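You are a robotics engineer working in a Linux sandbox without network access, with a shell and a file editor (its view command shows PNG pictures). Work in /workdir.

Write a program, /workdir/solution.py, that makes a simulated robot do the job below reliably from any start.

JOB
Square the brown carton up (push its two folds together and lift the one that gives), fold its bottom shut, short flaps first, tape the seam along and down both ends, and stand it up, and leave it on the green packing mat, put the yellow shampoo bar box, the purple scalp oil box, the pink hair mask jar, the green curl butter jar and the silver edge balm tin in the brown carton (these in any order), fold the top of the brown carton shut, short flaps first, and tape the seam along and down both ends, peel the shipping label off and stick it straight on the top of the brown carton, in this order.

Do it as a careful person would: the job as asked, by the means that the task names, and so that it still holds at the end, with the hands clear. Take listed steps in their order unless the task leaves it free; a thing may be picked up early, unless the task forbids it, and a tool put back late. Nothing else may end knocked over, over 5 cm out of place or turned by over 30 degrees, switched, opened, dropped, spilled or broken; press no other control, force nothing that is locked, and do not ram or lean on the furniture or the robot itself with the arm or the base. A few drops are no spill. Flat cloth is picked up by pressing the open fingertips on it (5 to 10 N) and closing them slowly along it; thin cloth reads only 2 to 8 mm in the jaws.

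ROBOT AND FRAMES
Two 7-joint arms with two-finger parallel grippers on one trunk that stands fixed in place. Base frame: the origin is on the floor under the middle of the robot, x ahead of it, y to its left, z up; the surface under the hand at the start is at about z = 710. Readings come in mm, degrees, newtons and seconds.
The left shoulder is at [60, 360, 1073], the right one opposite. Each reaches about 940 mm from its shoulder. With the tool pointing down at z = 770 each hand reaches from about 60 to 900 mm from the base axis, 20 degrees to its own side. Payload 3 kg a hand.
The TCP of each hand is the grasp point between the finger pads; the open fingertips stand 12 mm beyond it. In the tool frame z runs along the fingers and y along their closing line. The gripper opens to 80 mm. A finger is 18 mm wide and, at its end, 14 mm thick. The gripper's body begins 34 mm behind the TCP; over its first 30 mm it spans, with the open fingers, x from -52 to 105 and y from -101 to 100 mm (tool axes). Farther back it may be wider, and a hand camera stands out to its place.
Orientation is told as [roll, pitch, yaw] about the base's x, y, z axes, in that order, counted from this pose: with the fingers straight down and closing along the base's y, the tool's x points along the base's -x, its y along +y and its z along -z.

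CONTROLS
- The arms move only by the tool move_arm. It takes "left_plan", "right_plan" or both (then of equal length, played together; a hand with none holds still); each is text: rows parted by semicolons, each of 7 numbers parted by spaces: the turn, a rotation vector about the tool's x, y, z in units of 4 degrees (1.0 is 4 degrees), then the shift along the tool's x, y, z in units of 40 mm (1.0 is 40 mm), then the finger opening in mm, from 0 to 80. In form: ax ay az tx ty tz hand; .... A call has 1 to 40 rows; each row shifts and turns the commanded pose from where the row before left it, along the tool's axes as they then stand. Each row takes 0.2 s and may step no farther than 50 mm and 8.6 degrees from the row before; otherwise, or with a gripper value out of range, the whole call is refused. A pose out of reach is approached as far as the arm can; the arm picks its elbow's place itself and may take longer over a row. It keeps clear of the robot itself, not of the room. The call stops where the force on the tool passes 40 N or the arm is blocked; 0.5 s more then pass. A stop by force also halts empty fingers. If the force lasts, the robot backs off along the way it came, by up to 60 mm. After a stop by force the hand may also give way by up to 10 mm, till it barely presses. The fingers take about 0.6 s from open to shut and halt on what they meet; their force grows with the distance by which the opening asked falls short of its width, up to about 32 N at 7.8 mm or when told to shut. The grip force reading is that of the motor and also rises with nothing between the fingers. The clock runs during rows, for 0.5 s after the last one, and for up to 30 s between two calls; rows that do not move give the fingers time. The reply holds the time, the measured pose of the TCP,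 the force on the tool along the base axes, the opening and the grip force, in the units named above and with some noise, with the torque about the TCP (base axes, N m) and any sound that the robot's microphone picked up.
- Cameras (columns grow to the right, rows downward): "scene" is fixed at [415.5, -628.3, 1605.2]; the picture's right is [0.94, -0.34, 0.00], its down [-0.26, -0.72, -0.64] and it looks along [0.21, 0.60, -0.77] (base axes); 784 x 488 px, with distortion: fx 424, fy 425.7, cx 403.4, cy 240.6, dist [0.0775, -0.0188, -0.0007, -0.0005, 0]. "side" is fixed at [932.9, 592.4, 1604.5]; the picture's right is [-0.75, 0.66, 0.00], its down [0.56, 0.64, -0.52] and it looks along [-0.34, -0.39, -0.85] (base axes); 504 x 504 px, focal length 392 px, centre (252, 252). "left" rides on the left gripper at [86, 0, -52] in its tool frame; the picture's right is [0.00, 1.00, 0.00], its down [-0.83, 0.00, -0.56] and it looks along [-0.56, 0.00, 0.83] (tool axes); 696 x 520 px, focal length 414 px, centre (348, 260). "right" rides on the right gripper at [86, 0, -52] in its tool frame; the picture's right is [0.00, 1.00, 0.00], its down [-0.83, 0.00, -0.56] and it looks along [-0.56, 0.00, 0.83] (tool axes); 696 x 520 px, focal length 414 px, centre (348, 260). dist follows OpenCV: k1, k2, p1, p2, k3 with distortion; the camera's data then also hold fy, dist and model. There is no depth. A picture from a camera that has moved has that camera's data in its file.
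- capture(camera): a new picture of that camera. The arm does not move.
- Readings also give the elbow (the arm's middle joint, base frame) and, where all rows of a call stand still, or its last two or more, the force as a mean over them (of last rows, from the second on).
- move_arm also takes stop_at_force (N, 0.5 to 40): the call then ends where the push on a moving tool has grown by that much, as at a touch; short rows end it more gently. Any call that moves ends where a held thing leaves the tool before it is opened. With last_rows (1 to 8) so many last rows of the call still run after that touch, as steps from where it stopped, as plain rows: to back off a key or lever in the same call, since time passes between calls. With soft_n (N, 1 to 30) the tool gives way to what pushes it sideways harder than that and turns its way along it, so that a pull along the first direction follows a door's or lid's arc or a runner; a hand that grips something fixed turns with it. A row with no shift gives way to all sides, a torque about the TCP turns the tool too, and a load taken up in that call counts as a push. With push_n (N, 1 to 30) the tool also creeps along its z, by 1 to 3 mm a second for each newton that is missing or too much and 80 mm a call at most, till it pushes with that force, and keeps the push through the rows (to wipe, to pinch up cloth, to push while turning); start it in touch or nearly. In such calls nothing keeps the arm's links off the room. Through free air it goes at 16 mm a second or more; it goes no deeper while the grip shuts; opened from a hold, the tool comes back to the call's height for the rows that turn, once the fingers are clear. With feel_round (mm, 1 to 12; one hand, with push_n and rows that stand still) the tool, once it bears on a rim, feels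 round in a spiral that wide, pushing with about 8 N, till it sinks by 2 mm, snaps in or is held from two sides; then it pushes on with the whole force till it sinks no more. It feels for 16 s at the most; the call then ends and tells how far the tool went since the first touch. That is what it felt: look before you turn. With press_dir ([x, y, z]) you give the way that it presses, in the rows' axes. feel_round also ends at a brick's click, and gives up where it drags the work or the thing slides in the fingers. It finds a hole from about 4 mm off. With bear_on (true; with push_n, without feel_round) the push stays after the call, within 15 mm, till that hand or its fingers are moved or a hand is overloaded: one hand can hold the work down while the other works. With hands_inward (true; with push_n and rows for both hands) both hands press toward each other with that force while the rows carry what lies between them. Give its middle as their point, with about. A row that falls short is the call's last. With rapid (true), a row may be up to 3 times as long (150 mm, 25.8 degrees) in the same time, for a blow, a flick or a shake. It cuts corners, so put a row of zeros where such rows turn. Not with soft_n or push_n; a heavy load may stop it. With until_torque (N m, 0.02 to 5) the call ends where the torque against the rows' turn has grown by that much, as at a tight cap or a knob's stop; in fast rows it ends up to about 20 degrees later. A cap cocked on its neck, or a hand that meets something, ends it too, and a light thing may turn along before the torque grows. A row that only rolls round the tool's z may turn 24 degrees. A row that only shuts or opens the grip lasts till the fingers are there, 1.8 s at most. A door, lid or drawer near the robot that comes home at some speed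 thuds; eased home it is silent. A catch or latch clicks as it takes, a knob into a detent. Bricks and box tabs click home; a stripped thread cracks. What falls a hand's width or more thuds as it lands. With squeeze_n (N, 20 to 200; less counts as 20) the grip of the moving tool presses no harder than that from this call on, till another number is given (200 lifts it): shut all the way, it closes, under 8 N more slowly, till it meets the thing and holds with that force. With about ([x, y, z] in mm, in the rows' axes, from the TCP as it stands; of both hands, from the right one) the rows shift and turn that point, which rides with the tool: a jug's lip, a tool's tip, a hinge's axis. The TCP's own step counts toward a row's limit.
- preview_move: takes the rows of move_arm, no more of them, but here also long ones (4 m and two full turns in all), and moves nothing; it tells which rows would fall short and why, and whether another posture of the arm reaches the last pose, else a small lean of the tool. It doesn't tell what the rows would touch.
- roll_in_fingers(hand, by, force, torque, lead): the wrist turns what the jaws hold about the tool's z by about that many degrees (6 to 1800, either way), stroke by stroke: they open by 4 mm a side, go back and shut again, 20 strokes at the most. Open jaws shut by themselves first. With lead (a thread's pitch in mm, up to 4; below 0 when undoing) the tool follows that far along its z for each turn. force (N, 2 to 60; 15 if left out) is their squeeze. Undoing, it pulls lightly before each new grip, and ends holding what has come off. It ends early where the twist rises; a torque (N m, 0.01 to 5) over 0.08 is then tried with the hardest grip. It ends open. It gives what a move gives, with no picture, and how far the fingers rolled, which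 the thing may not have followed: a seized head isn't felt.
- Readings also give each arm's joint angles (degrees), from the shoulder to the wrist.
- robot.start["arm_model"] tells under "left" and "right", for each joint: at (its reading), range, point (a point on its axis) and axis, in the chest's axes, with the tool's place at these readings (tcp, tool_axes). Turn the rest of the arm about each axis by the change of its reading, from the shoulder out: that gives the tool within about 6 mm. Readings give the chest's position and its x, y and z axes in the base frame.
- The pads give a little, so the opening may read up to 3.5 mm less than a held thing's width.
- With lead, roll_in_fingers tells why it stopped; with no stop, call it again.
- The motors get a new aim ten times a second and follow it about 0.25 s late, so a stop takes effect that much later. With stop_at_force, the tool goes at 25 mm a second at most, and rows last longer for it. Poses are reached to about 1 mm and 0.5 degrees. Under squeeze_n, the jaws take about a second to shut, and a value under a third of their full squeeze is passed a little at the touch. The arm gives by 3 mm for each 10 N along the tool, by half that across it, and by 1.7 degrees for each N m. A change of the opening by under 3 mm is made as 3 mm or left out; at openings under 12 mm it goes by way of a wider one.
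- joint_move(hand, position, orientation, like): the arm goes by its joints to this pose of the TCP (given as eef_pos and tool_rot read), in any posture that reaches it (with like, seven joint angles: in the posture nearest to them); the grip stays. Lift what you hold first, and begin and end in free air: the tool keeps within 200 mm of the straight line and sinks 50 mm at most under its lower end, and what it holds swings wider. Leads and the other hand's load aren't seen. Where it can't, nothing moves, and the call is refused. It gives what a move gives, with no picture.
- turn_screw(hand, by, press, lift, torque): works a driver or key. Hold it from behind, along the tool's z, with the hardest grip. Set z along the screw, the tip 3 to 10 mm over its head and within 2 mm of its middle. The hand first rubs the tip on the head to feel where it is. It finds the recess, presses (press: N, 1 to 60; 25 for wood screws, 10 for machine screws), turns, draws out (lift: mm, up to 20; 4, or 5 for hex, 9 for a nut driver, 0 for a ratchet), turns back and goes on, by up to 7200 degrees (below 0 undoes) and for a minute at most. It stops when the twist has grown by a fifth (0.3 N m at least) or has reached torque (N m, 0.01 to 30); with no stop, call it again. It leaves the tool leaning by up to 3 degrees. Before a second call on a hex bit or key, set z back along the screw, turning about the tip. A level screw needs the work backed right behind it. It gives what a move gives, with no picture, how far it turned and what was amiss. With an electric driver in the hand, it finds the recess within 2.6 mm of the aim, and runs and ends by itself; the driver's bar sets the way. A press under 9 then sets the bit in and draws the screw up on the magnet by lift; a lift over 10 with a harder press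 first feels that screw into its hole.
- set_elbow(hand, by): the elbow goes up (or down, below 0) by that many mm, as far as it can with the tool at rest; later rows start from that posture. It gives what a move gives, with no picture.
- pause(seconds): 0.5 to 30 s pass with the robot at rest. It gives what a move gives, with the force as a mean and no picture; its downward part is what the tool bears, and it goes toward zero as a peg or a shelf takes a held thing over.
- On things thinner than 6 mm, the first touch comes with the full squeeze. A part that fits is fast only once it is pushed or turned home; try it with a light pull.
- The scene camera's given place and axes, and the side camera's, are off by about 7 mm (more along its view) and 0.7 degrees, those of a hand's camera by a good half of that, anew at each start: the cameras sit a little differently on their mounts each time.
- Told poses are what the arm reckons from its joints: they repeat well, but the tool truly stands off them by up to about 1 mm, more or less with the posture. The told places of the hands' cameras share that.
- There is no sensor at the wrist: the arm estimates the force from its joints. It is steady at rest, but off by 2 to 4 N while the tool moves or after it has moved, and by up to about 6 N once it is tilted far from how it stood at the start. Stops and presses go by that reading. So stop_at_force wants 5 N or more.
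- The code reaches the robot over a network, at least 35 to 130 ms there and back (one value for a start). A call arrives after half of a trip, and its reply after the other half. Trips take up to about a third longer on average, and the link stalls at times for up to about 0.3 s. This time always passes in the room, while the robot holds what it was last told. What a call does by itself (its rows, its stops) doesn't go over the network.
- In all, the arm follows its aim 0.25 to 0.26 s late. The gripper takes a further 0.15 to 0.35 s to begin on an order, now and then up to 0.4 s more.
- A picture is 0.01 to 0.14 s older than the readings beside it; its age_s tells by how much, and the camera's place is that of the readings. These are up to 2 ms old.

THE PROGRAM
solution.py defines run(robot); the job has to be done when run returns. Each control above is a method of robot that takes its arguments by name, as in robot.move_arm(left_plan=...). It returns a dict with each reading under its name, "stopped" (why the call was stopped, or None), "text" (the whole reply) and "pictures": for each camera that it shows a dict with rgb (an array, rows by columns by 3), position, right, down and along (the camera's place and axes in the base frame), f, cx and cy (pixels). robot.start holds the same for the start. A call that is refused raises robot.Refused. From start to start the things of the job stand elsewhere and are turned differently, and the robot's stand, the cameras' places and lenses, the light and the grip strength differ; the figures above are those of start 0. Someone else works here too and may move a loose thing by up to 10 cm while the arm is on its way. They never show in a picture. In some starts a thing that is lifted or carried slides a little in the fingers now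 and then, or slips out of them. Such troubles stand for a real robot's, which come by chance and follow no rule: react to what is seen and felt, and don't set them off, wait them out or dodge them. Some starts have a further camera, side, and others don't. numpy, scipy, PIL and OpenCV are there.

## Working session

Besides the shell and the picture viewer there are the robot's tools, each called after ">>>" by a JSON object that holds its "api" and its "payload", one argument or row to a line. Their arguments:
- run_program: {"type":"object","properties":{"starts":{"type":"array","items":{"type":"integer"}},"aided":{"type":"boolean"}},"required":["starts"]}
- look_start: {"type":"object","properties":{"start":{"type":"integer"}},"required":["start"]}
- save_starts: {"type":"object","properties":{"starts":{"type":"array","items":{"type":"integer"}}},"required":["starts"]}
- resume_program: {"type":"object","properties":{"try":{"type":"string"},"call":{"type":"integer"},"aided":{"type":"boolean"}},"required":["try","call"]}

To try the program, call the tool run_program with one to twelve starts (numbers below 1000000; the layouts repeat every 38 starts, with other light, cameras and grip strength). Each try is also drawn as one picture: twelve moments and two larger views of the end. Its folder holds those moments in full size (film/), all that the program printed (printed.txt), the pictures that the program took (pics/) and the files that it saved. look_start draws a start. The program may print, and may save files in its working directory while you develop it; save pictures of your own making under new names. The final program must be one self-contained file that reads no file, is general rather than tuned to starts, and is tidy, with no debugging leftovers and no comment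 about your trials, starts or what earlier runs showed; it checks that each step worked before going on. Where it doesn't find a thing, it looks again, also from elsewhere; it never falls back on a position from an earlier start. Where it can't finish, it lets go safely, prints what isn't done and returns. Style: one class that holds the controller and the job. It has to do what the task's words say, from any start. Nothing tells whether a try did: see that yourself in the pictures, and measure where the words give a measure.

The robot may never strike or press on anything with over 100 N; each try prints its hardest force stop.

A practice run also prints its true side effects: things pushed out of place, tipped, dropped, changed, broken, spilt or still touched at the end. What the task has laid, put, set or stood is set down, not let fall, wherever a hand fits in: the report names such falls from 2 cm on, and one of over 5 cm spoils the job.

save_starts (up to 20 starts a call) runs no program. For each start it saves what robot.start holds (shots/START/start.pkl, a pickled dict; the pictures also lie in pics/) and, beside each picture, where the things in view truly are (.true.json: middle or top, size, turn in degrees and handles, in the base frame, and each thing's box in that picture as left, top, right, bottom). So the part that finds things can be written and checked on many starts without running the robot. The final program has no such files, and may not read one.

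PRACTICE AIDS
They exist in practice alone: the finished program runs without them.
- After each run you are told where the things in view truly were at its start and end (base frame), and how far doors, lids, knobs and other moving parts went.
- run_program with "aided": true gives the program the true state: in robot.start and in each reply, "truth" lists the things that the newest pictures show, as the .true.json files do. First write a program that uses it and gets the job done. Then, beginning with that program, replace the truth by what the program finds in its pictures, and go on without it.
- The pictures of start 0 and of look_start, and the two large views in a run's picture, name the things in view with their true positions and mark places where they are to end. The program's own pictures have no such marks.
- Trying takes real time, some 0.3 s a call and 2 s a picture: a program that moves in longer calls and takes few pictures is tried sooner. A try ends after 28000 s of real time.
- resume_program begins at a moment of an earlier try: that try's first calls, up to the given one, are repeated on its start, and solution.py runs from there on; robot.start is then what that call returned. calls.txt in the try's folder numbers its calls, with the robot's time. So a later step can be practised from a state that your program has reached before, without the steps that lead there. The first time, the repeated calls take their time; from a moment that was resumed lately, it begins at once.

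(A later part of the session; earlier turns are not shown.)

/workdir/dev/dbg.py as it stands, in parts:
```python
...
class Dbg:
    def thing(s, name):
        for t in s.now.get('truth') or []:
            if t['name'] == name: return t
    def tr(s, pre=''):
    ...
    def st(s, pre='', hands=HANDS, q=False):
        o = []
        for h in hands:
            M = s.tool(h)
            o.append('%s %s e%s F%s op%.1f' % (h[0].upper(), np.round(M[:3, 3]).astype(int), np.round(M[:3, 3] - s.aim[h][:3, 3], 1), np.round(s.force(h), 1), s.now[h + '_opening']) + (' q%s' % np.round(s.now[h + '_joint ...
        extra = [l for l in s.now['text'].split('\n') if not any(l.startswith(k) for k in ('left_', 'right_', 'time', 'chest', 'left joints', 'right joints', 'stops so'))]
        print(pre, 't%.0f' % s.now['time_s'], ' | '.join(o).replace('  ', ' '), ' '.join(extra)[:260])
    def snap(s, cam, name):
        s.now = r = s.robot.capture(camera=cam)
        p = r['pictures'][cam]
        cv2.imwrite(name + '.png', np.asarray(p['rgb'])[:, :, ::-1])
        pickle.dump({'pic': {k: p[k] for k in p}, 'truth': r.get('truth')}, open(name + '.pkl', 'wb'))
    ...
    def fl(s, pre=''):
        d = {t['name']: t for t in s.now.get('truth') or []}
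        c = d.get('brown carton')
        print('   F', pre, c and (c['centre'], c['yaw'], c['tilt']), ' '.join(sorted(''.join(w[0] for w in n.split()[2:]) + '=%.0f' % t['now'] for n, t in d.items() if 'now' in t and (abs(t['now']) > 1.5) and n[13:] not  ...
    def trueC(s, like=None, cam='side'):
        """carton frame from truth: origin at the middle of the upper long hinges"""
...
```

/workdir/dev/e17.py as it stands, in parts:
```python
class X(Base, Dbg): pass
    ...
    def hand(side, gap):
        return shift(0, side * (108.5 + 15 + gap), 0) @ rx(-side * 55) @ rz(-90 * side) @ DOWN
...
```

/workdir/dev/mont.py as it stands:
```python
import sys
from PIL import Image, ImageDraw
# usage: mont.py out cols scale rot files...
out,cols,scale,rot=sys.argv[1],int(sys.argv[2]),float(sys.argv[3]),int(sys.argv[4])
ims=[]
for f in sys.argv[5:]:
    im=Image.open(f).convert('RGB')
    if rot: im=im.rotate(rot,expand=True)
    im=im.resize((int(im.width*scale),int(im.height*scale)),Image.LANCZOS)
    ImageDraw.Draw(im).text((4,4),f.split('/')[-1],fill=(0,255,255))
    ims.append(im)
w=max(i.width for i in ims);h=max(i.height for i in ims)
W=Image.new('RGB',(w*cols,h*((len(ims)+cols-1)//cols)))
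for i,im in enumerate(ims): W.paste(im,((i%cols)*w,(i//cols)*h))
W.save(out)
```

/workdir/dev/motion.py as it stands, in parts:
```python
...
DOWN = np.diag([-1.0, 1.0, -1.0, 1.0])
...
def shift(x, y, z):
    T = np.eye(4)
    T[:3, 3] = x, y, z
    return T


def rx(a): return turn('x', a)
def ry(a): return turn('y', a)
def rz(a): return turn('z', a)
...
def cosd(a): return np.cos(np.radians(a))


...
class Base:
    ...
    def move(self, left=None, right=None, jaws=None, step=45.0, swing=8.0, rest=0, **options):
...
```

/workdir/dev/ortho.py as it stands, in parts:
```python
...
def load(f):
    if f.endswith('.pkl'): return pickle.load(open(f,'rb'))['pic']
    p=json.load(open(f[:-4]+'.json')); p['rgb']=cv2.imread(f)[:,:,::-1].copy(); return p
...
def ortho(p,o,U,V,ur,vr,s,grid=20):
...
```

>>> {"api": "resume_program", "payload": {
  "try": "035_start0",
  "call": 161,
  "aided": true
}}

```text
start 0: the program ran to its end; ended at 268 s after 14 calls; force stops 1, the hardest at 41 N; side effects: pk gun is still touched; picture: runs/036_start0/film.png
truly, at the start (base frame, mm): brown carton middle [675.0, 123.0, 714.0], turned -85.0 degrees; green packing mat top [660.0, 55.0, 712.0], turned -90.0 degrees; yellow shampoo bar box middle [687.0, 489.0, 725.0], turned -23.0 degrees; brown carton inside top [631.0, 119.0, 790.0], turned -85.0 degrees; purple scalp oil box middle [729.0, 384.0, 727.0], turned -65.0 degrees; pink hair mask jar middle [592.0, 341.0, 731.0], turned 34.0 degrees; green curl butter jar middle [403.0, 332.0, 731.0], turned 111.0 degrees; silver edge balm tin middle [920.0, 211.0, 724.0], turned 70.0 degrees; shipping label middle [706.0, -417.0, 785.0], turned -95.0 degrees; brown carton back bottom flap middle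 [600.0, -34.0, 723.0], turned to 0.0 degrees (shut 90.0, open 0.0); brown carton right bottom flap middle [607.0, -64.0, 716.0], turned to -0.0 degrees (shut 90.0, open 0.0); brown carton back wall middle [689.0, -26.0, 723.0], turned to 178.0 degrees (shut 90.0, open 0.0); brown carton front bottom flap middle [586.0, 115.0, 714.0], turned to 0.0 degrees (shut 90.0, open 0.0); brown carton right wall middle [692.0, -56.0, 716.0], turned to 2.0 degrees (shut 90.0, open 0.0); brown carton left bottom flap middle [588.0, 146.0, 720.0], turned to 0.0 degrees (shut 90.0, open 0.0); red tape gun middle [620.0, -250.0, 739.0], turned 0.0 degrees
truly, at the end (base frame, mm): brown carton middle [624.0, -18.0, 838.0], turned 1.0 degrees; yellow shampoo bar box middle [687.0, 489.0, 725.0], turned -23.0 degrees; brown carton inside top [623.0, 58.0, 883.0], turned 1.0 degrees; purple scalp oil box middle [729.0, 384.0, 727.0], turned -65.0 degrees; pink hair mask jar middle [592.0, 341.0, 731.0], turned 34.0 degrees; green curl butter jar middle [403.0, 332.0, 731.0], turned 111.0 degrees; silver edge balm tin middle [920.0, 211.0, 724.0], turned 70.0 degrees; shipping label middle [706.0, -417.0, 785.0], turned -95.0 degrees; red tape gun middle [470.0, 54.0, 983.0], turned -25.0 degrees; brown carton left bottom flap middle [557.0, 56.0, 885.0], turned to 90.0 degrees (shut 90.0, open 0.0); brown carton left wall middle [519.0, 56.0, 838.0], turned to 87.5 degrees (shut 90.0, open 0.0); brown carton back bottom flap middle [628.0, 97.0, 889.0], turned to 90.3 degrees (shut 90.0, open 0.0); brown carton back wall middle [628.0, 135.0, 838.0], turned to 92.5 degrees (shut 90.0, open 0.0); brown carton front bottom flap middle [624.0, 20.0, 889.0], turned to 90.3 degrees (shut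 90.0, open 0.0); brown carton left top flap middle [519.0, 56.0, 754.0], turned to 0.0 degrees (shut 90.0, open 0.0); brown carton right bottom flap middle [695.0, 61.0, 885.0], turned to 90.0 degrees (shut 90.0, open 0.0)
truly, parts that move: brown carton back bottom flap turns from 90 (shut) to 0 (open) degrees: 0 at the start, 0 to 90.3 on the way, 90.3 at the end; brown carton right bottom flap turns from 90 (shut) to 0 (open) degrees: -0 at the start, -0 to 90 on the way, 90 at the end; brown carton back wall turns from 90 (shut) to 0 (open) degrees: 178 at the start, 92.5 to 178 on the way, 92.5 at the end; brown carton front bottom flap turns from 90 (shut) to 0 (open) degrees: 0 at the start, 0 to 90.4 on the way, 90.3 at the end; brown carton right wall turns from 90 (shut) to 0 (open) degrees: 2 at the start, 2 to 87.5 on the way, 87.5 at the end; brown carton left bottom flap turns from 90 (shut) to 0 (open) degrees: 0 at the start, 0 to 90 on the way, 90 at the end; brown carton right top flap turns from 90 (shut) to 0 (open) degrees: -0 at the start, -0 to -0 on the way, -0 at the end; brown carton back top flap turns from 90 (shut) to 0 (open) degrees: 1.8 at the start, 1.1 to 2.7 on the way, 1.2 at the end
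u 113 z -50 l 47 t248 R [394 55 991] e[-1.5 -0.6 0.6] F[-5.4 -0.1 -5.2] op22.4 
    M [0.14, 0.86, -0.23] [0.0, 1.1, 13.5]
u 113 z -50 l 42 t250 R [ 407  55 1000] e[-2. -1.1 0.9] F[-7.5 -1.3 -3.6] op22.4 heard: snap
    M [0.09, 0.95, -0.46] [0.3, 1.0, 13.2]
u 114 z -50 l 37 t251 R [ 420  55 1008] e[-2.1 -0.6 0.7] F[-6.5 0.1 -5.1] op22.4 
    M [0.31, 0.97, -0.39] [0.5, 0.9, 13.3]
u 116 z -50 l 32 t253 R [ 433  56 1016] e[-2.5 -0.2 2.2] F[-10.4  0.1 -0.2] op22.4 
    M [0.04, 0.88, -0.57] [1.0, 0.8, 12.9]
u 118 z -50 l 26 t254 R [ 448  57 1024] e[-3.8 0.6 4.1] F[-14.3 -0.5  6.2] op22.7 
    M [-0.02, 1.02, -0.34] [2.0, 1.4, 12.4]
u 120 z -50 l 20 t256 R [ 465  57 1029] e[-3.8 0.8 4.8] F[-13.9 -2.5  8.3] op23.0 
    M [0.13, 0.95, -0.39] [7.3, 3.2, 11.3]
u 122 z -50 l 12 t258 R [ 490  57 1034] e[-3.  0.6 7.4] F[-13.5 -2.4 15.8] op24.1 
    M [0.1, 0.94, -0.42] [6.6, 3.4, 11.5]
u 123 z -50 l 5 t259 R [ 502  59 1035] e[0. 0. 0.] F[-5.4 -0.5 0.7] op23.5 the left forearm leant on something, up to 12 N stopped in row 4 (right hand): the force on the tool passed its limit at 41 N (the readings are from after the stop); the commanded pose is now the measured one
    M [0.08, 0.48, -0.33] [4.6, 2.1, 2.1]
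   T  C[624.0, -17.0, 838.0] y1.0 t90 G[520.0, 57.0, 994.0] y-78.0 t87 bbf=90.3 btf=2.4 bw=92.5 fbf=90.3 rbf=90.0 rtf=-0.0 rw=87.5
u 130 z -50 l 5 t261 R [ 503  59 1034] e[-4.6 2.9 8.7] F[-16.8 -1.8 25.5] op23.5 
    M [0.1, 0.85, -0.14] [3.3, 2.4, 1.7]
u 150 z -50 l 5 t262 R [ 488  57 1027] e[-0.3 1.1 1.2] F[-5.9 -0.5 5.1] op23.5 
    M [0.37, 0.5, -0.1] [1.4, 0.4, 2.2]
u 190 z -50 l 5 t264 R [ 448  56 1024] e[ 0.3 -0.5 -1.3] F[-2.7 1. -5.8] op21.8 
    M [0.37, 0.16, -0.2] [0.5, 0.7, 2.9]
   T  C[624.0, -18.0, 838.0] y1.0 t90 G[470.0, 54.0, 983.0] y-25.0 t88 bbf=90.3 bw=92.5 fbf=90.3 lbf=90.0 ltf=0.0 lw=87.5 rbf=90.0
```

View /workdir/runs/036_start0/l2.png

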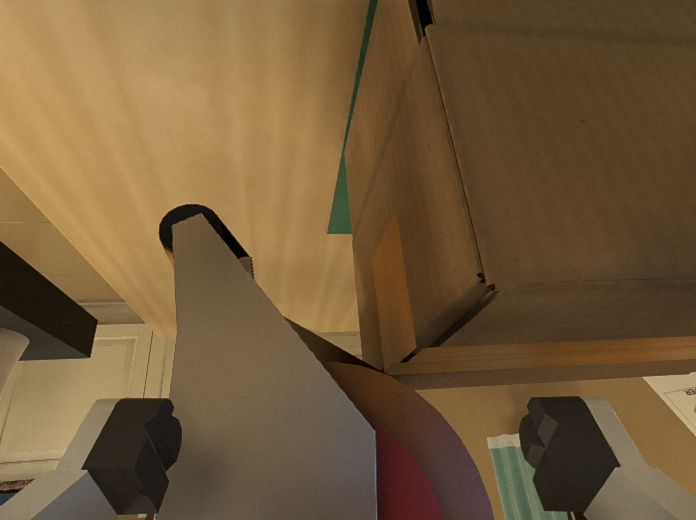

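```bash
cd /workdir
python3 - <<'EOF'
import sys; sys.path.insert(0,'dev')
from ortho import *
p=load('runs/036_start0/l2.pkl')
a=ortho(p,[517,56,891],[0,-1,0],[0,0,1],(-90,90),(-130,20),4,grid=10)
p=load('runs/035_start0/l2.pkl')
b=ortho(p,[520,53,891],[0,-1,0],[0,0,1],(-90,90),(-130,20),4,grid=10)
c=cv2.imread('runs/003_start0/leaf1.png'); d=cv2.imread('runs/003_start0/leaf2.png')
top=np.hstack([a,b]); bot=np.hstack([cv2.resize(cv2.rotate(c,cv2.ROTATE_180),(720,538)),cv2.resize(cv2.rotate(d,cv2.ROTATE_180),(720,538))])
cv2.imwrite('v/a.png',np.vstack([top,bot]))
EOF
```

```text
(no output)
```

View /workdir/v/a.png

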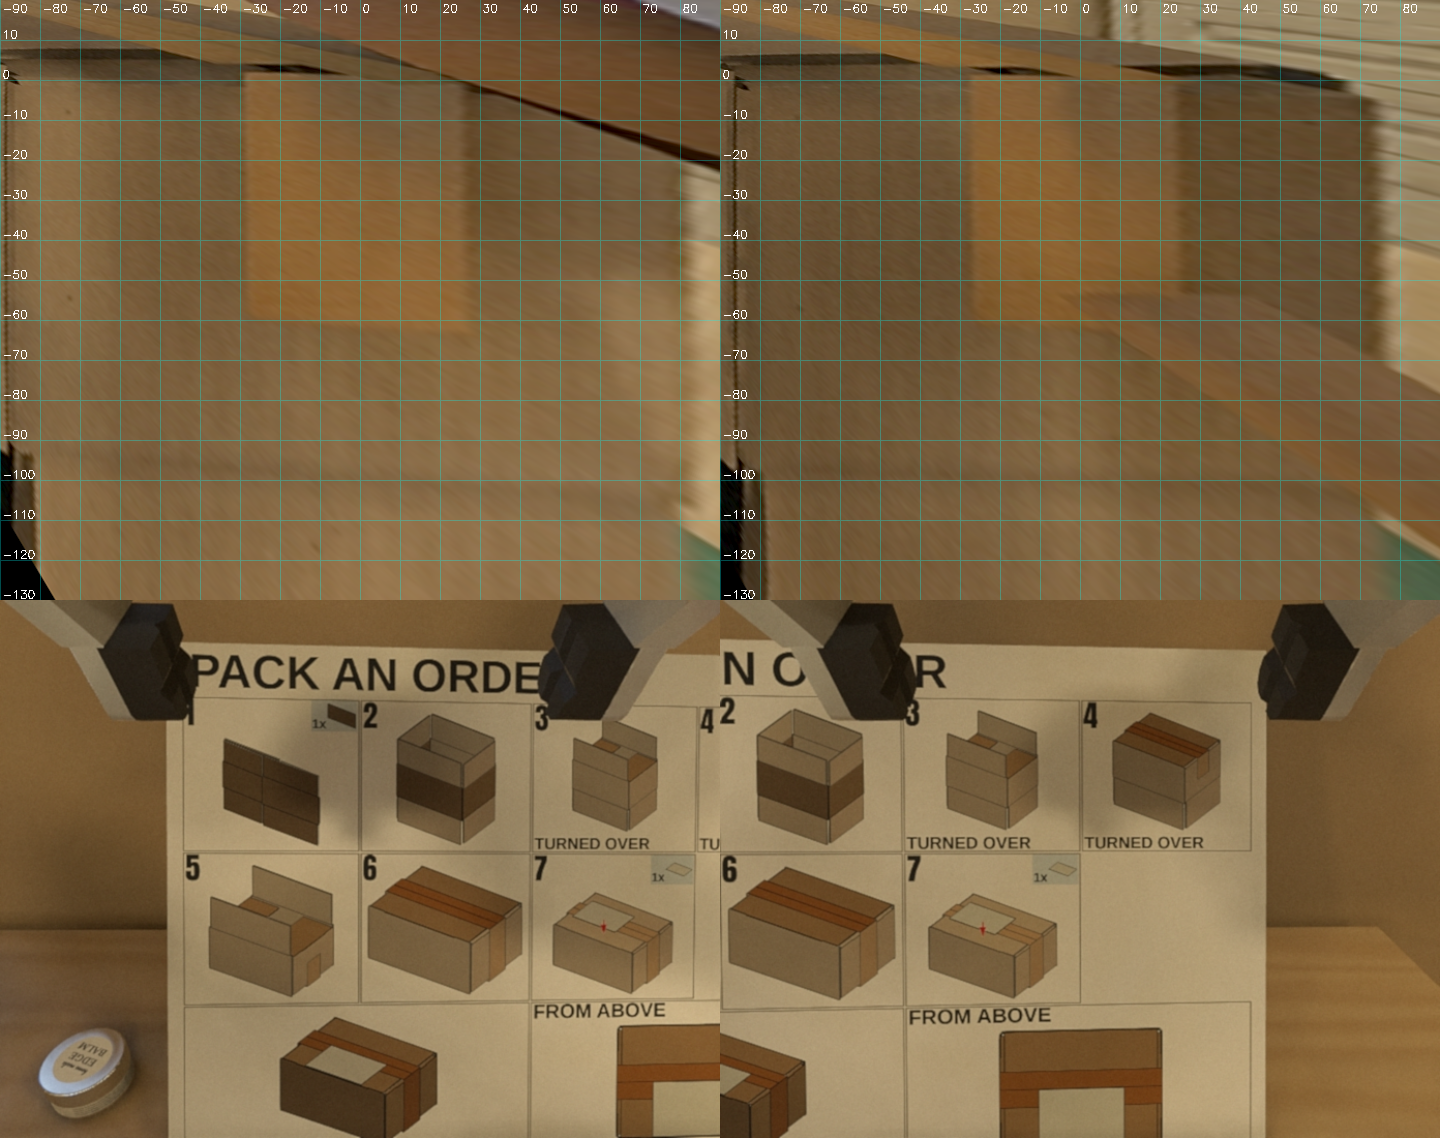

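```bash
cd /workdir
tail -1 runs/036_start0/calls.txt
cat > dev/e30.py <<'EOF'
class X(Base, Dbg): pass
def run(robot):
    b = X(robot)
    b.jaws = {'left': 80, 'right': 0}
    grip = shift(-42, -17, 0) @ DOWN
    G = shift(620, -250, 739)
    b.move(shift(560, 300, 1020) @ rz(-90) @ DOWN, shift(0, -200, 30) @ b.aim['right'], step=25)
    b.move(None, G @ shift(-40, 0, 190) @ grip, step=25); b.move(None, G @ shift(0, 0, 20) @ grip, step=25); b.snap('side', 's0'); b.tr()
    b.move(None, G @ shift(0, 0, -4) @ grip, step=5, stop_at_force=5); b.st('down', ['right'])
    b.move(jaws={'right': 44}); b.move(None, G @ shift(0, 0, 230) @ grip)
    C = b.trueC(0) @ shift(0, 0, -51); b.tr()
    def side(s, gap, a=0, up=0, w=0):
        return C @ shift(0, 0, up) @ ry(a) @ rz(0 if s > 0 else 180) @ shift(0, 78.5 + gap, w) @ rx(-90) @ shift(0, 0, 12) @ rz(-90) @ DOWN
    b.move(*[side(s, 60, up=100) for s in (1, -1)], jaws={'left': 70, 'right': 70}); b.st('out', q=True)
    b.move(*[side(s, 12) for s in (1, -1)], step=25); b.st('near', q=True); b.snap('side', 's1')
    for g in (0, -3, -6):
        b.move(*[side(s, g) for s in (1, -1)], step=6, rest=2); b.st('gap %d' % g); b.fl()
    for up in (10, 25, 45):
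        b.move(*[side(s, -6, up=up) for s in (1, -1)], step=6, rest=2); b.st('up %d' % up); b.fl()
    b.snap('side', 's2')
EOF
cat dev/motion.py dev/dbg.py dev/e30.py > solution.py
```

```text
175 267.9 s capture
```

```bash
cd /workdir; sed -i 's/shift(0, 0, 12) @ rz(-90) @ DOWN$/shift(0, 0, 12) @ rz(90) @ DOWN/' dev/e30.py; grep -n "rz(90)" dev/e30.py; cat dev/motion.py dev/dbg.py dev/e30.py > solution.py
```

```text
13:        return C @ shift(0, 0, up) @ ry(a) @ rz(0 if s > 0 else 180) @ shift(0, 78.5 + gap, w) @ rx(-90) @ shift(0, 0, 12) @ rz(90) @ DOWN
```

>>> {"api": "resume_program", "payload": {
  "try": "036_start0",
  "call": 175,
  "aided": true
}}

```text
start 0: the program ran to its end; ended at 295 s after 18 calls; force stops 1, the hardest at 41 N; side effects: none; picture: runs/037_start0/film.png
truly, at the start (base frame, mm): brown carton middle [675.0, 123.0, 714.0], turned -85.0 degrees; green packing mat top [660.0, 55.0, 712.0], turned -90.0 degrees; yellow shampoo bar box middle [687.0, 489.0, 725.0], turned -23.0 degrees; brown carton inside top [631.0, 119.0, 790.0], turned -85.0 degrees; purple scalp oil box middle [729.0, 384.0, 727.0], turned -65.0 degrees; pink hair mask jar middle [592.0, 341.0, 731.0], turned 34.0 degrees; green curl butter jar middle [403.0, 332.0, 731.0], turned 111.0 degrees; silver edge balm tin middle [920.0, 211.0, 724.0], turned 70.0 degrees; shipping label middle [706.0, -417.0, 785.0], turned -95.0 degrees; brown carton back bottom flap middle [600.0, -34.0, 723.0], turned to 0.0 degrees (shut 90.0, open 0.0); brown carton right bottom flap middle [607.0, -64.0, 716.0], turned to -0.0 degrees (shut 90.0, open 0.0); brown carton back wall middle [689.0, -26.0, 723.0], turned to 178.0 degrees (shut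 90.0, open 0.0); brown carton front bottom flap middle [586.0, 115.0, 714.0], turned to 0.0 degrees (shut 90.0, open 0.0); brown carton right wall middle [692.0, -56.0, 716.0], turned to 2.0 degrees (shut 90.0, open 0.0); brown carton left bottom flap middle [588.0, 146.0, 720.0], turned to 0.0 degrees (shut 90.0, open 0.0); red tape gun middle [620.0, -250.0, 739.0], turned 0.0 degrees
truly, at the end (base frame, mm): brown carton middle [624.0, -18.0, 838.0], turned 1.0 degrees; yellow shampoo bar box middle [687.0, 489.0, 725.0], turned -23.0 degrees; brown carton inside top [623.0, 58.0, 883.0], turned 1.0 degrees; purple scalp oil box middle [729.0, 384.0, 727.0], turned -65.0 degrees; pink hair mask jar middle [592.0, 341.0, 731.0], turned 34.0 degrees; green curl butter jar middle [403.0, 332.0, 731.0], turned 111.0 degrees; silver edge balm tin middle [920.0, 211.0, 724.0], turned 70.0 degrees; shipping label middle [706.0, -417.0, 785.0], turned -95.0 degrees; brown carton front bottom flap middle [624.0, 20.0, 889.0], turned to 90.3 degrees (shut 90.0, open 0.0); brown carton back bottom flap middle [628.0, 97.0, 889.0], turned to 90.3 degrees (shut 90.0, open 0.0); brown carton back wall middle [628.0, 135.0, 838.0], turned to 92.5 degrees (shut 90.0, open 0.0); brown carton left bottom flap middle [557.0, 56.0, 885.0], turned to 90.0 degrees (shut 90.0, open 0.0); brown carton right bottom flap middle [695.0, 61.0, 885.0], turned to 90.0 degrees (shut 90.0, open 0.0); brown carton front top flap middle [624.0, -18.0, 750.0], turned to 0.6 degrees (shut 90.0, open 0.0); brown carton left wall middle [519.0, 56.0, 838.0], turned to 87.5 degrees (shut 90.0, open 0.0); brown carton right wall middle [733.0, 61.0, 838.0], turned to 87.5 degrees (shut 90.0, open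 0.0)
truly, parts that move: brown carton back bottom flap turns from 90 (shut) to 0 (open) degrees: 0 at the start, 0 to 90.3 on the way, 90.3 at the end; brown carton right bottom flap turns from 90 (shut) to 0 (open) degrees: -0 at the start, -0 to 90 on the way, 90 at the end; brown carton back wall turns from 90 (shut) to 0 (open) degrees: 178 at the start, 92.5 to 178 on the way, 92.5 at the end; brown carton front bottom flap turns from 90 (shut) to 0 (open) degrees: 0 at the start, 0 to 90.4 on the way, 90.3 at the end; brown carton right wall turns from 90 (shut) to 0 (open) degrees: 2 at the start, 2 to 87.5 on the way, 87.5 at the end; brown carton left bottom flap turns from 90 (shut) to 0 (open) degrees: 0 at the start, 0 to 90 on the way, 90 at the end; brown carton left wall turns from 90 (shut) to 0 (open) degrees: 87.4 at the start, 87.4 to 87.5 on the way, 87.5 at the end; brown carton left top flap turns from 90 (shut) to 0 (open) degrees: 0 at the start, 0 to 0 on the way, 0 at the end
ach, approached as far as the arm can: row 19 (row 19: joint 2, 7 at its end (1 is at the shoulder); short by 6.0 mm and 8.0 degrees)
near t290 L [609 229 956] e[0. 0. 0.] F[0.9 2.8 0.4] op70.0 q[ 97 -98 -108 139 -54  4 -209] | R [ 621 -109 926] e[0. 0. 0.] F[ 0.2 1.7 -0.2] op70.0 q[-23 39 33 110 65 69 32] left hand out of reach, approached as far as the arm can: row 1 (row 1: joint 2, 7 at its end (1 is at the shoulder); short by 22.0 mm and 7.0 degrees)
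gap 0 t291 L [609 226 955] e[0. 0. 0.] F[1.2 2.2 0.9] op70.0 | R [ 621 -106 922] e[0. 0. 0.] F[-2.5 0.6 -0.3] op70.0 left hand out of reach, approached as far as the arm can: row 1 (row 1: joint 2, 7 at its end (1 is at the shoulder); short by 3.0 mm and 1.0 degrees)
   F  ([624.0, -18.0, 838.0], 1.0, 90) bbf=90 fbf=90 lbf=90 rbf=90 rw=88
gap -3 t292 L [608 224 954] e[0. 0. 0.] F[1.4 2.9 1. ] op70.0 | R [ 621 -103 919] e[0. 0. 0.] F[-1.3 0.2 0.7] op70.0 left hand out of reach, approached as far as the arm can: row 1 (row 1: joint 2, 7 at its end (1 is at the shoulder); short by 4.0 mm and 1.0 degrees)
   F  ([624.0, -18.0, 838.0], 1.0, 90) bbf=90 fbf=90 lbf=90 rbf=90 rw=88
gap -6 t292 L [609 221 952] e[0. 0. 0.] F[1.1 3.6 0.1] op70.0 | R [ 622 -100 915] e[0. 0. 0.] F[-1.7 -1. -2. ] op70.0 left hand out of reach, approached as far as the arm can: row 1 (row 1: joint 2, 7 at its end (1 is at the shoulder); short by 4.0 mm and 1.0 degrees)
   F  ([624.0, -18.0, 838.0], 1.0, 90) bbf=90 fbf=90 lbf=90 rbf=90 rw=88
up 10 t293 L [608 219 951] e[0. 0. 0.] F[1.2 3. 0.7] op70.0 | R [622 -96 912] e[0. 0. 0.] F[-1.8 -2.4 0.3] op70.0 left hand out of reach, approached as far as the arm can: row 1 (row 1: joint 2, 7 at its end (1 is at the shoulder); short by 4.0 mm and 2.0 degrees)
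   F  ([624.0, -18.0, 838.0], 1.0, 90) bbf=90 fbf=90 lbf=90 rbf=90 rw=88
up 25 t294 L [608 217 950] e[0. 0. 0.] F[0.6 1.4 0.6] op70.0 | R [622 -92 910] e[0. 0. 0.] F[-1.4 -1.3 0.6] op70.0 left hand out of reach, approached as far as the arm can: row 1 (row 1: joint 2, 7 at its end (1 is at the shoulder); short by 4.0 mm and 2.0 degrees)
   F  ([624.0, -18.0, 838.0], 1.0, 90) bbf=90 fbf=90 lbf=90 rbf=90 rw=88
up 45 t295 L [608 213 949] e[0. 0. 0.] F[0.7 2.7 1.2] op70.0 | R [622 -89 909] e[0. 0. 0.] F[-0.4 -0.6 0.1] op70.0 left hand out of reach, approached as far as the arm can: row 1 (row 1: joint 2, 7 at its end (1 is at the shoulder); short by 4.0 mm and 2.0 degrees)
   F  ([624.0, -18.0, 838.0], 1.0, 90) bbf=90 fbf=90 lbf=90 rbf=90 rw=88
```

```bash
cd /workdir; head -6 runs/037_start0/printed.txt | cut -c1-260; cd runs/037_start0; python3 ../../dev/mont.py ../../v/m.png 3 1.2 0 s0.png s1.png s2.png
```

```text
   T  C[624.0, -18.0, 838.0] y1.0 t90 G[620.0, -250.0, 761.0] y0.0 t2 bbf=90.3 bw=92.5 ftf=0.6 lbf=90.0 lw=87.5 rbf=90.0
down t278 R [ 578 -267 739] e[0. 0. 0.] F[-1.  0.3 -5.1] op21.8 stopped in row 5 (right hand): the force on the tool changed by as much as was asked; the commanded pose now lies on the row's line, as far along as the tool got
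   C [626.   58.5 838. ] 1.0 87.5
   T  C[624.0, -18.0, 838.0] y1.0 t90 G[620.0, -250.0, 739.0] y0.0 t0 bbf=90.3 bw=92.5 fbf=90.3 lbf=90.0 lw=87.5 rbf=90.0
out t289 L [609 229 958] e[0. 0. 0.] F[1.2 2.4 0. ] op70.0 q[ 96 -99 -108 139 -54  4 -209] | R [ 619 -123 943] e[0. 0. 0.] F[-0.5 -0.3 -0.4] op70.0 q[-24 36 33 110 62 71 33] left hand out of reach, approached as far as the arm can: row 19 (row 19: joint 2, 7 a
near t290 L [609 229 956] e[0. 0. 0.] F[0.9 2.8 0.4] op70.0 q[ 97 -98 -108 139 -54  4 -209] | R [ 621 -109 926] e[0. 0. 0.] F[ 0.2 1.7 -0.2] op70.0 q[-23 39 33 110 65 69 32] left hand out of reach, approached as far as the arm can: row 1 (row 1: joint 2, 7 at 
```

View /workdir/v/m.png

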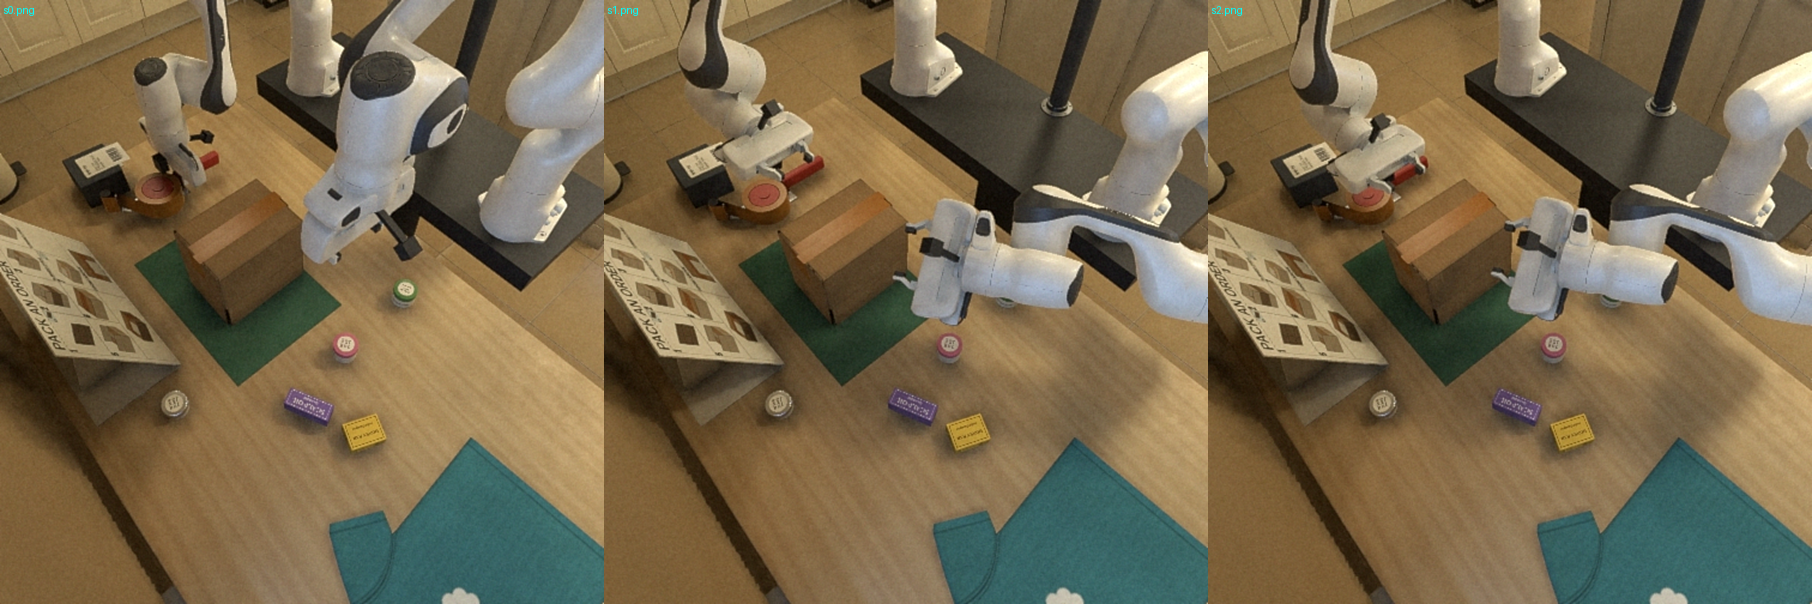

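```bash
cd /workdir; sed -n '176,188p' runs/037_start0/calls.txt | tr '\n' ';'
cat > dev/e31.py <<'EOF'
class X(Base, Dbg): pass
def run(robot):
    b = X(robot)
    b.jaws = {'left': 80, 'right': 44}
    C = shift(626, 58.5, 838) @ rz(1)
    def side(s, gap, a=0, up=0, w=0, tilt=60):
        return C @ shift(0, 0, up) @ ry(a) @ rz(0 if s > 0 else 180) @ shift(0, 78.5 + gap + 9 * abs(cosd(tilt)), w) @ rx(-tilt) @ shift(0, 0, 12) @ rz(-90) @ DOWN
    b.move(*[side(s, 60, up=100, tilt=30) for s in (1, -1)], jaws={'left': 70, 'right': 70}); b.st('out', q=True)
    b.move(*[side(s, 12) for s in (1, -1)], step=25); b.st('near', q=True); b.snap('side', 's1')
    for g in (0, -3, -6):
        b.move(*[side(s, g) for s in (1, -1)], step=6, rest=2); b.st('gap %d' % g); b.fl()
    for up in (10, 25, 45):
        b.move(*[side(s, -6, up=up) for s in (1, -1)], step=6, rest=2); b.st('up %d' % up); b.fl()
    b.snap('side', 's2')
EOF
cat dev/motion.py dev/dbg.py dev/e31.py > solution.py
```

```text
176 270.4 s move_arm;177 274.0 s move_arm;178 276.2 s move_arm;179 276.3 s capture;180 278.2 s move_arm;181 279.5 s move_arm;182 281.3 s move_arm;183 281.4 s capture;184 288.9 s move_arm;185 289.7 s move_arm;186 289.8 s capture;187 290.6 s move_arm;188 291.5 s move_arm;
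```

>>> {"api": "resume_program", "payload": {
  "try": "037_start0",
  "call": 183,
  "aided": true
}}

```text
start 0: the program ran to its end; ended at 296 s after 10 calls; force stops 0; side effects: pk carton is still touched; pk carton back is still touched; picture: runs/038_start0/film.png
truly, at the start (base frame, mm): brown carton middle [675.0, 123.0, 714.0], turned -85.0 degrees; green packing mat top [660.0, 55.0, 712.0], turned -90.0 degrees; yellow shampoo bar box middle [687.0, 489.0, 725.0], turned -23.0 degrees; brown carton inside top [631.0, 119.0, 790.0], turned -85.0 degrees; purple scalp oil box middle [729.0, 384.0, 727.0], turned -65.0 degrees; pink hair mask jar middle [592.0, 341.0, 731.0], turned 34.0 degrees; green curl butter jar middle [403.0, 332.0, 731.0], turned 111.0 degrees; silver edge balm tin middle [920.0, 211.0, 724.0], turned 70.0 degrees; shipping label middle [706.0, -417.0, 785.0], turned -95.0 degrees; brown carton back bottom flap middle [600.0, -34.0, 723.0], turned to 0.0 degrees (shut 90.0, open 0.0); brown carton right bottom flap middle [607.0, -64.0, 716.0], turned to -0.0 degrees (shut 90.0, open 0.0); brown carton back wall middle [689.0, -26.0, 723.0], turned to 178.0 degrees (shut 90.0, open 0.0); brown carton front bottom flap middle [586.0, 115.0, 714.0], turned to 0.0 degrees (shut 90.0, open 0.0); brown carton right wall middle [692.0, -56.0, 716.0], turned to 2.0 degrees (shut 90.0, open 0.0); brown carton left bottom flap middle [588.0, 146.0, 720.0], turned to 0.0 degrees (shut 90.0, open 0.0); red tape gun middle [620.0, -250.0, 739.0], turned 0.0 degrees
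truly, at the end (base frame, mm): brown carton middle [624.0, -18.0, 839.0], turned 1.0 degrees; yellow shampoo bar box middle [687.0, 489.0, 725.0], turned -23.0 degrees; brown carton inside top [623.0, 59.0, 883.0], turned 1.0 degrees; purple scalp oil box middle [729.0, 384.0, 727.0], turned -65.0 degrees; pink hair mask jar middle [592.0, 341.0, 731.0], turned 34.0 degrees; green curl butter jar middle [403.0, 332.0, 731.0], turned 111.0 degrees; silver edge balm tin middle [920.0, 211.0, 724.0], turned 70.0 degrees; shipping label middle [706.0, -417.0, 785.0], turned -95.0 degrees; brown carton back wall middle [628.0, 136.0, 839.0], turned to 92.5 degrees (shut 90.0, open 0.0); brown carton back bottom flap middle [629.0, 97.0, 889.0], turned to 90.2 degrees (shut 90.0, open 0.0); brown carton front bottom flap middle [624.0, 20.0, 889.0], turned to 90.3 degrees (shut 90.0, open 0.0); brown carton right bottom flap middle [695.0, 61.0, 886.0], turned to 90.0 degrees (shut 90.0, open 0.0); brown carton left bottom flap middle [558.0, 56.0, 886.0], turned to 90.0 degrees (shut 90.0, open 0.0); brown carton back top flap middle [628.0, 135.0, 750.0], turned to 1.2 degrees (shut 90.0, open 0.0); brown carton front top flap middle [624.0, -17.0, 750.0], turned to 0.6 degrees (shut 90.0, open 0.0); brown carton right wall middle [733.0, 61.0, 839.0], turned to 87.5 degrees (shut 90.0, open 0.0)
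truly, parts that move: brown carton back bottom flap turns from 90 (shut) to 0 (open) degrees: 0 at the start, 0 to 90.3 on the way, 90.2 at the end; brown carton right bottom flap turns from 90 (shut) to 0 (open) degrees: -0 at the start, -0 to 90 on the way, 90 at the end; brown carton back wall turns from 90 (shut) to 0 (open) degrees: 178 at the start, 92.5 to 178 on the way, 92.5 at the end; brown carton front bottom flap turns from 90 (shut) to 0 (open) degrees: 0 at the start, 0 to 90.3 on the way, 90.3 at the end; brown carton right wall turns from 90 (shut) to 0 (open) degrees: 2 at the start, 2 to 87.5 on the way, 87.5 at the end; brown carton left bottom flap turns from 90 (shut) to 0 (open) degrees: 0 at the start, 0 to 90 on the way, 90 at the end; brown carton left wall turns from 90 (shut) to 0 (open) degrees: 87.5 at the start, 87.5 to 87.5 on the way, 87.5 at the end; brown carton left top flap turns from 90 (shut) to 0 (open) degrees: 0 at the start, 0 to 0 on the way, 0 at the end
out t285 L [623 212 948] e[-0.2 0.9 -0.1] F[0.6 2. 0.7] op70.0 q[-46 24 57 124 15 38 -93] | R [630 -94 948] e[ 1. -0.7 -0.2] F[-0.7 -0.3 -1.6] op70.0 q[-22 26 45 117 17 36 -86] 
near t287 L [624 165 844] e[-0.1 1.3 0.1] F[ 1.6 2.5 -0.3] op70.0 q[ -51  59  61 121  24  28 -116] | R [630 -48 844] e[ 2.1 -0.8 -0.4] F[-1.  0.3 -0.1] op70.0 q[ -34  61  59 114  30  22 -115] 
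gap 0 t289 L [624 153 844] e[-0.3 0.8 0.1] F[2.8 2.9 0.5] op70.0 | R [629 -36 844] e[ 1.6 -1. -0.4] F[ 0.1 -0.4 -1.2] op70.0 
   F  ([624.0, -18.0, 838.0], 1.0, 90) bbf=90 fbf=90 lbf=90 rbf=90 rw=88
gap -3 t290 L [624 152 844] e[-0.  3.4 0.1] F[1.7 6.9 0.4] op70.0 | R [630 -34 844] e[ 1.9 -2.4 -0.2] F[ 0.4 -3.5 0.3] op70.0 
   F  ([624.0, -18.0, 838.0], 1.0, 90) bbf=90 fbf=90 lbf=90 rbf=90 rw=88
gap -6 t291 L [625 152 844] e[0.8 6.3 0.2] F[ 1.5 12.4 0.1] op70.0 | R [630 -34 844] e[ 3. -4.9 -0.4] F[ 0. -9.  0.8] op70.0 
   F  ([624.0, -18.0, 838.0], 1.0, 90) bbf=90 fbf=90 lbf=90 rbf=90 rw=88
up 10 t293 L [626 152 854] e[ 1.  5.9 -0.3] F[ 1.3 10.9 -0.8] op70.0 | R [630 -34 853] e[ 2.8 -5.6 -1. ] F[-1.5 -9.4 -2.7] op70.0 
   F  ([624.0, -18.0, 838.0], 1.0, 90) bbf=90 fbf=90 lbf=90 rbf=90 rw=88
up 25 t294 L [625 152 868] e[ 0.2 6. -0.5] F[ 2.5 10.1 -1. ] op70.0 | R [631 -34 868] e[ 3.6 -5. -0.5] F[-1.3 -9.5 0.1] op70.0 
   F  ([624.0, -18.0, 838.0], 1.0, 90) bbf=90 fbf=90 lbf=90 rbf=90 rw=88
up 45 t296 L [625 152 888] e[ 0.6 5.8 -0.7] F[ 1.2 9.2 -1.1] op70.0 | R [630 -34 888] e[ 2.6 -4.9 -0.8] F[-0.3 -7.2 -1.5] op70.0 
   F  ([624.0, -18.0, 839.0], 1.0, 90) bbf=90 fbf=90 lbf=90 rbf=90 rw=88
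```

```bash
cd /workdir; sed -n '184,194p' runs/038_start0/calls.txt | tr '\n' ';'
cat > dev/e32.py <<'EOF'
class X(Base, Dbg): pass
def run(robot):
    b = X(robot)
    b.jaws = {'left': 70, 'right': 70}
    C = shift(626, 58.5, 838) @ rz(1)
    def side(s, gap, up=0, x=0, tilt=60):
        return C @ shift(x, 0, up) @ rz(0 if s > 0 else 180) @ shift(0, 78.5 + gap + 9 * abs(cosd(tilt)), 0) @ rx(-tilt) @ shift(0, 0, 12) @ rz(-90) @ DOWN
    def go(name, gap, step=6, **k):
        b.move(*[side(s, gap, **k) for s in (1, -1)], step=step, rest=2); b.st(name); print('     ', b.thing('brown carton')['centre'])
    go('press', -6); go('down', -6, up=-15); go('side', -6, up=-15, x=15); go('fast up', -6, up=15, x=15, step=45)
    go('off', 5); go('hard', -14); go('up', -14, up=15); go('down', -14, up=-10)
    go('off', 5); b.move(jaws={'left': 0, 'right': 0}); go('shut press', -6); go('up', -6, up=15); go('down', -6, up=-10)
EOF
cat dev/motion.py dev/dbg.py dev/e32.py > solution.py
```

```text
184 285.2 s move_arm;185 287.0 s move_arm;186 287.1 s capture;187 288.8 s move_arm;188 290.0 s move_arm;189 291.2 s move_arm;190 292.6 s move_arm;191 294.3 s move_arm;192 296.1 s move_arm;193 296.2 s capture;
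```

>>> {"api": "resume_program", "payload": {
  "try": "038_start0",
  "call": 186,
  "aided": true
}}

```text
start 0: the program ran to its end; ended at 310 s after 13 calls; force stops 0; side effects: pk carton is still touched; pk carton back is still touched; picture: runs/039_start0/film.png
truly, at the start (base frame, mm): brown carton middle [675.0, 123.0, 714.0], turned -85.0 degrees; green packing mat top [660.0, 55.0, 712.0], turned -90.0 degrees; yellow shampoo bar box middle [687.0, 489.0, 725.0], turned -23.0 degrees; brown carton inside top [631.0, 119.0, 790.0], turned -85.0 degrees; purple scalp oil box middle [729.0, 384.0, 727.0], turned -65.0 degrees; pink hair mask jar middle [592.0, 341.0, 731.0], turned 34.0 degrees; green curl butter jar middle [403.0, 332.0, 731.0], turned 111.0 degrees; silver edge balm tin middle [920.0, 211.0, 724.0], turned 70.0 degrees; shipping label middle [706.0, -417.0, 785.0], turned -95.0 degrees; brown carton back bottom flap middle [600.0, -34.0, 723.0], turned to 0.0 degrees (shut 90.0, open 0.0); brown carton right bottom flap middle [607.0, -64.0, 716.0], turned to -0.0 degrees (shut 90.0, open 0.0); brown carton back wall middle [689.0, -26.0, 723.0], turned to 178.0 degrees (shut 90.0, open 0.0); brown carton front bottom flap middle [586.0, 115.0, 714.0], turned to 0.0 degrees (shut 90.0, open 0.0); brown carton right wall middle [692.0, -56.0, 716.0], turned to 2.0 degrees (shut 90.0, open 0.0); brown carton left bottom flap middle [588.0, 146.0, 720.0], turned to 0.0 degrees (shut 90.0, open 0.0); red tape gun middle [620.0, -250.0, 739.0], turned 0.0 degrees
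truly, at the end (base frame, mm): brown carton middle [625.0, -19.0, 838.0], turned 1.0 degrees; yellow shampoo bar box middle [687.0, 489.0, 725.0], turned -23.0 degrees; brown carton inside top [624.0, 58.0, 883.0], turned 1.0 degrees; purple scalp oil box middle [729.0, 384.0, 727.0], turned -65.0 degrees; pink hair mask jar middle [592.0, 341.0, 731.0], turned 34.0 degrees; green curl butter jar middle [403.0, 332.0, 731.0], turned 111.0 degrees; silver edge balm tin middle [920.0, 211.0, 724.0], turned 70.0 degrees; shipping label middle [706.0, -417.0, 785.0], turned -95.0 degrees; brown carton back wall middle [629.0, 135.0, 838.0], turned to 92.5 degrees (shut 90.0, open 0.0); brown carton back bottom flap middle [629.0, 97.0, 889.0], turned to 90.2 degrees (shut 90.0, open 0.0); brown carton front bottom flap middle [624.0, 19.0, 889.0], turned to 90.2 degrees (shut 90.0, open 0.0); brown carton front top flap middle [625.0, -18.0, 750.0], turned to 0.6 degrees (shut 90.0, open 0.0); brown carton back top flap middle [629.0, 134.0, 750.0], turned to 1.1 degrees (shut 90.0, open 0.0); brown carton right bottom flap middle [695.0, 61.0, 885.0], turned to 89.9 degrees (shut 90.0, open 0.0); brown carton left bottom flap middle [558.0, 55.0, 885.0], turned to 89.9 degrees (shut 90.0, open 0.0); brown carton right wall middle [734.0, 60.0, 838.0], turned to 87.5 degrees (shut 90.0, open 0.0)
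truly, parts that move: brown carton back bottom flap turns from 90 (shut) to 0 (open) degrees: 0 at the start, 0 to 90.3 on the way, 90.2 at the end; brown carton right bottom flap turns from 90 (shut) to 0 (open) degrees: -0 at the start, -0 to 90 on the way, 89.9 at the end; brown carton back wall turns from 90 (shut) to 0 (open) degrees: 178 at the start, 92.5 to 178 on the way, 92.5 at the end; brown carton front bottom flap turns from 90 (shut) to 0 (open) degrees: 0 at the start, 0 to 90.3 on the way, 90.2 at the end; brown carton right wall turns from 90 (shut) to 0 (open) degrees: 2 at the start, 2 to 87.5 on the way, 87.5 at the end; brown carton left bottom flap turns from 90 (shut) to 0 (open) degrees: 0 at the start, 0 to 90 on the way, 89.9 at the end; brown carton left wall turns from 90 (shut) to 0 (open) degrees: 87.5 at the start, 87.5 to 87.5 on the way, 87.5 at the end; brown carton back top flap turns from 90 (shut) to 0 (open) degrees: 1.2 at the start, 1.1 to 1.2 on the way, 1.1 at the end
press t289 L [626 152 844] e[1. 5.6 0.2] F[ 1.4 12.7 0.4] op70.0 | R [630 -34 843] e[ 2.3 -5.6 -0.9] F[ 0.8 -11.6 -0.6] op70.0 
      [624.0, -19.0, 838.0]
down t291 L [626 151 830] e[1.3 5.3 0.5] F[ 1.6 12.3 1.5] op70.0 | R [629 -35 828] e[ 1.7 -6.1 -0.9] F[ 0.3 -10.1  0.5] op70.0 
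      [624.0, -19.0, 838.0]
side t292 L [641 152 830] e[1.2 5.6 0.5] F[ 0.7 12.4 1. ] op70.0 | R [644 -34 829] e[ 1.8 -5.7 -0.3] F[ -1.3 -10.8 -0.3] op70.0 
      [624.0, -19.0, 838.0]
fast up t294 L [641 152 859] e[ 1.1 5.6 -0.3] F[ 1.7 11.6 -0.3] op70.0 | R [645 -34 858] e[ 2.4 -5.8 -0.8] F[ -1.3 -12.4  0.4] op70.0 
      [624.0, -19.0, 838.0]
off t295 L [624 157 844] e[-0.1 -0.3 0. ] F[2.1 2.4 1.1] op70.0 | R [627 -40 844] e[-0.6 -0.1 -0.4] F[0.1 0. 0. ] op70.0 
      [624.0, -19.0, 838.0]
hard t297 L [627 151 845] e[ 2.8 13.3 0.7] F[ 1.4 25.8 0.3] op70.0 | R [632 -34 843] e[ 4.1 -13.3 -0.6] F[ 0.5 -25.2 -1. ] op70.0 
      [625.0, -19.0, 838.0]
up t299 L [628 152 860] e[ 3. 13.6 0.5] F[ 1.4 26.5 -0.2] op70.0 | R [632 -34 858] e[ 4.5 -13.3 -0.6] F[ -0.7 -25.2 -0.5] op70.0 
      [625.0, -19.0, 838.0]
down t301 L [628 152 834] e[ 2.9 13.7 0.5] F[ 0.9 27.  0.7] op70.0 | R [631 -34 833] e[ 4. -13.2 -0.6] F[ -0.7 -24.6 -1.3] op70.0 
      [625.0, -18.0, 838.0]
off t303 L [624 157 845] e[-0.6 -0.1 0.7] F[ 1.8 1.5 -0.7] op70.0 | R [627 -40 844] e[-0.5 -0.2 -0.2] F[-1.2 0. -0.7] op70.0 
      [625.0, -19.0, 838.0]
shut press t306 L [626 151 845] e[1.4 5.1 0.7] F[ 0.5 13.4 -0.2] op0.0 | R [630 -35 844] e[ 2. -6.1 -0.2] F[-0.8 -9.6 -0.1] op0.0 
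      [625.0, -19.0, 838.0]
up t307 L [626 152 860] e[1.6 5.7 0.9] F[ 0.5 13.2 -0.5] op0.0 | R [630 -35 859] e[ 2.1 -6.1 -0.2] F[ 0.1 -10.8  0.3] op0.0 
      [625.0, -19.0, 838.0]
down t309 L [625 151 835] e[0.9 5.3 1.2] F[ 1.7 14.1 0.7] op0.0 | R [629 -35 834] e[ 1.6 -5.9 -0.4] F[ 0.2 -10.8  0.8] op0.0 
      [625.0, -19.0, 838.0]
```

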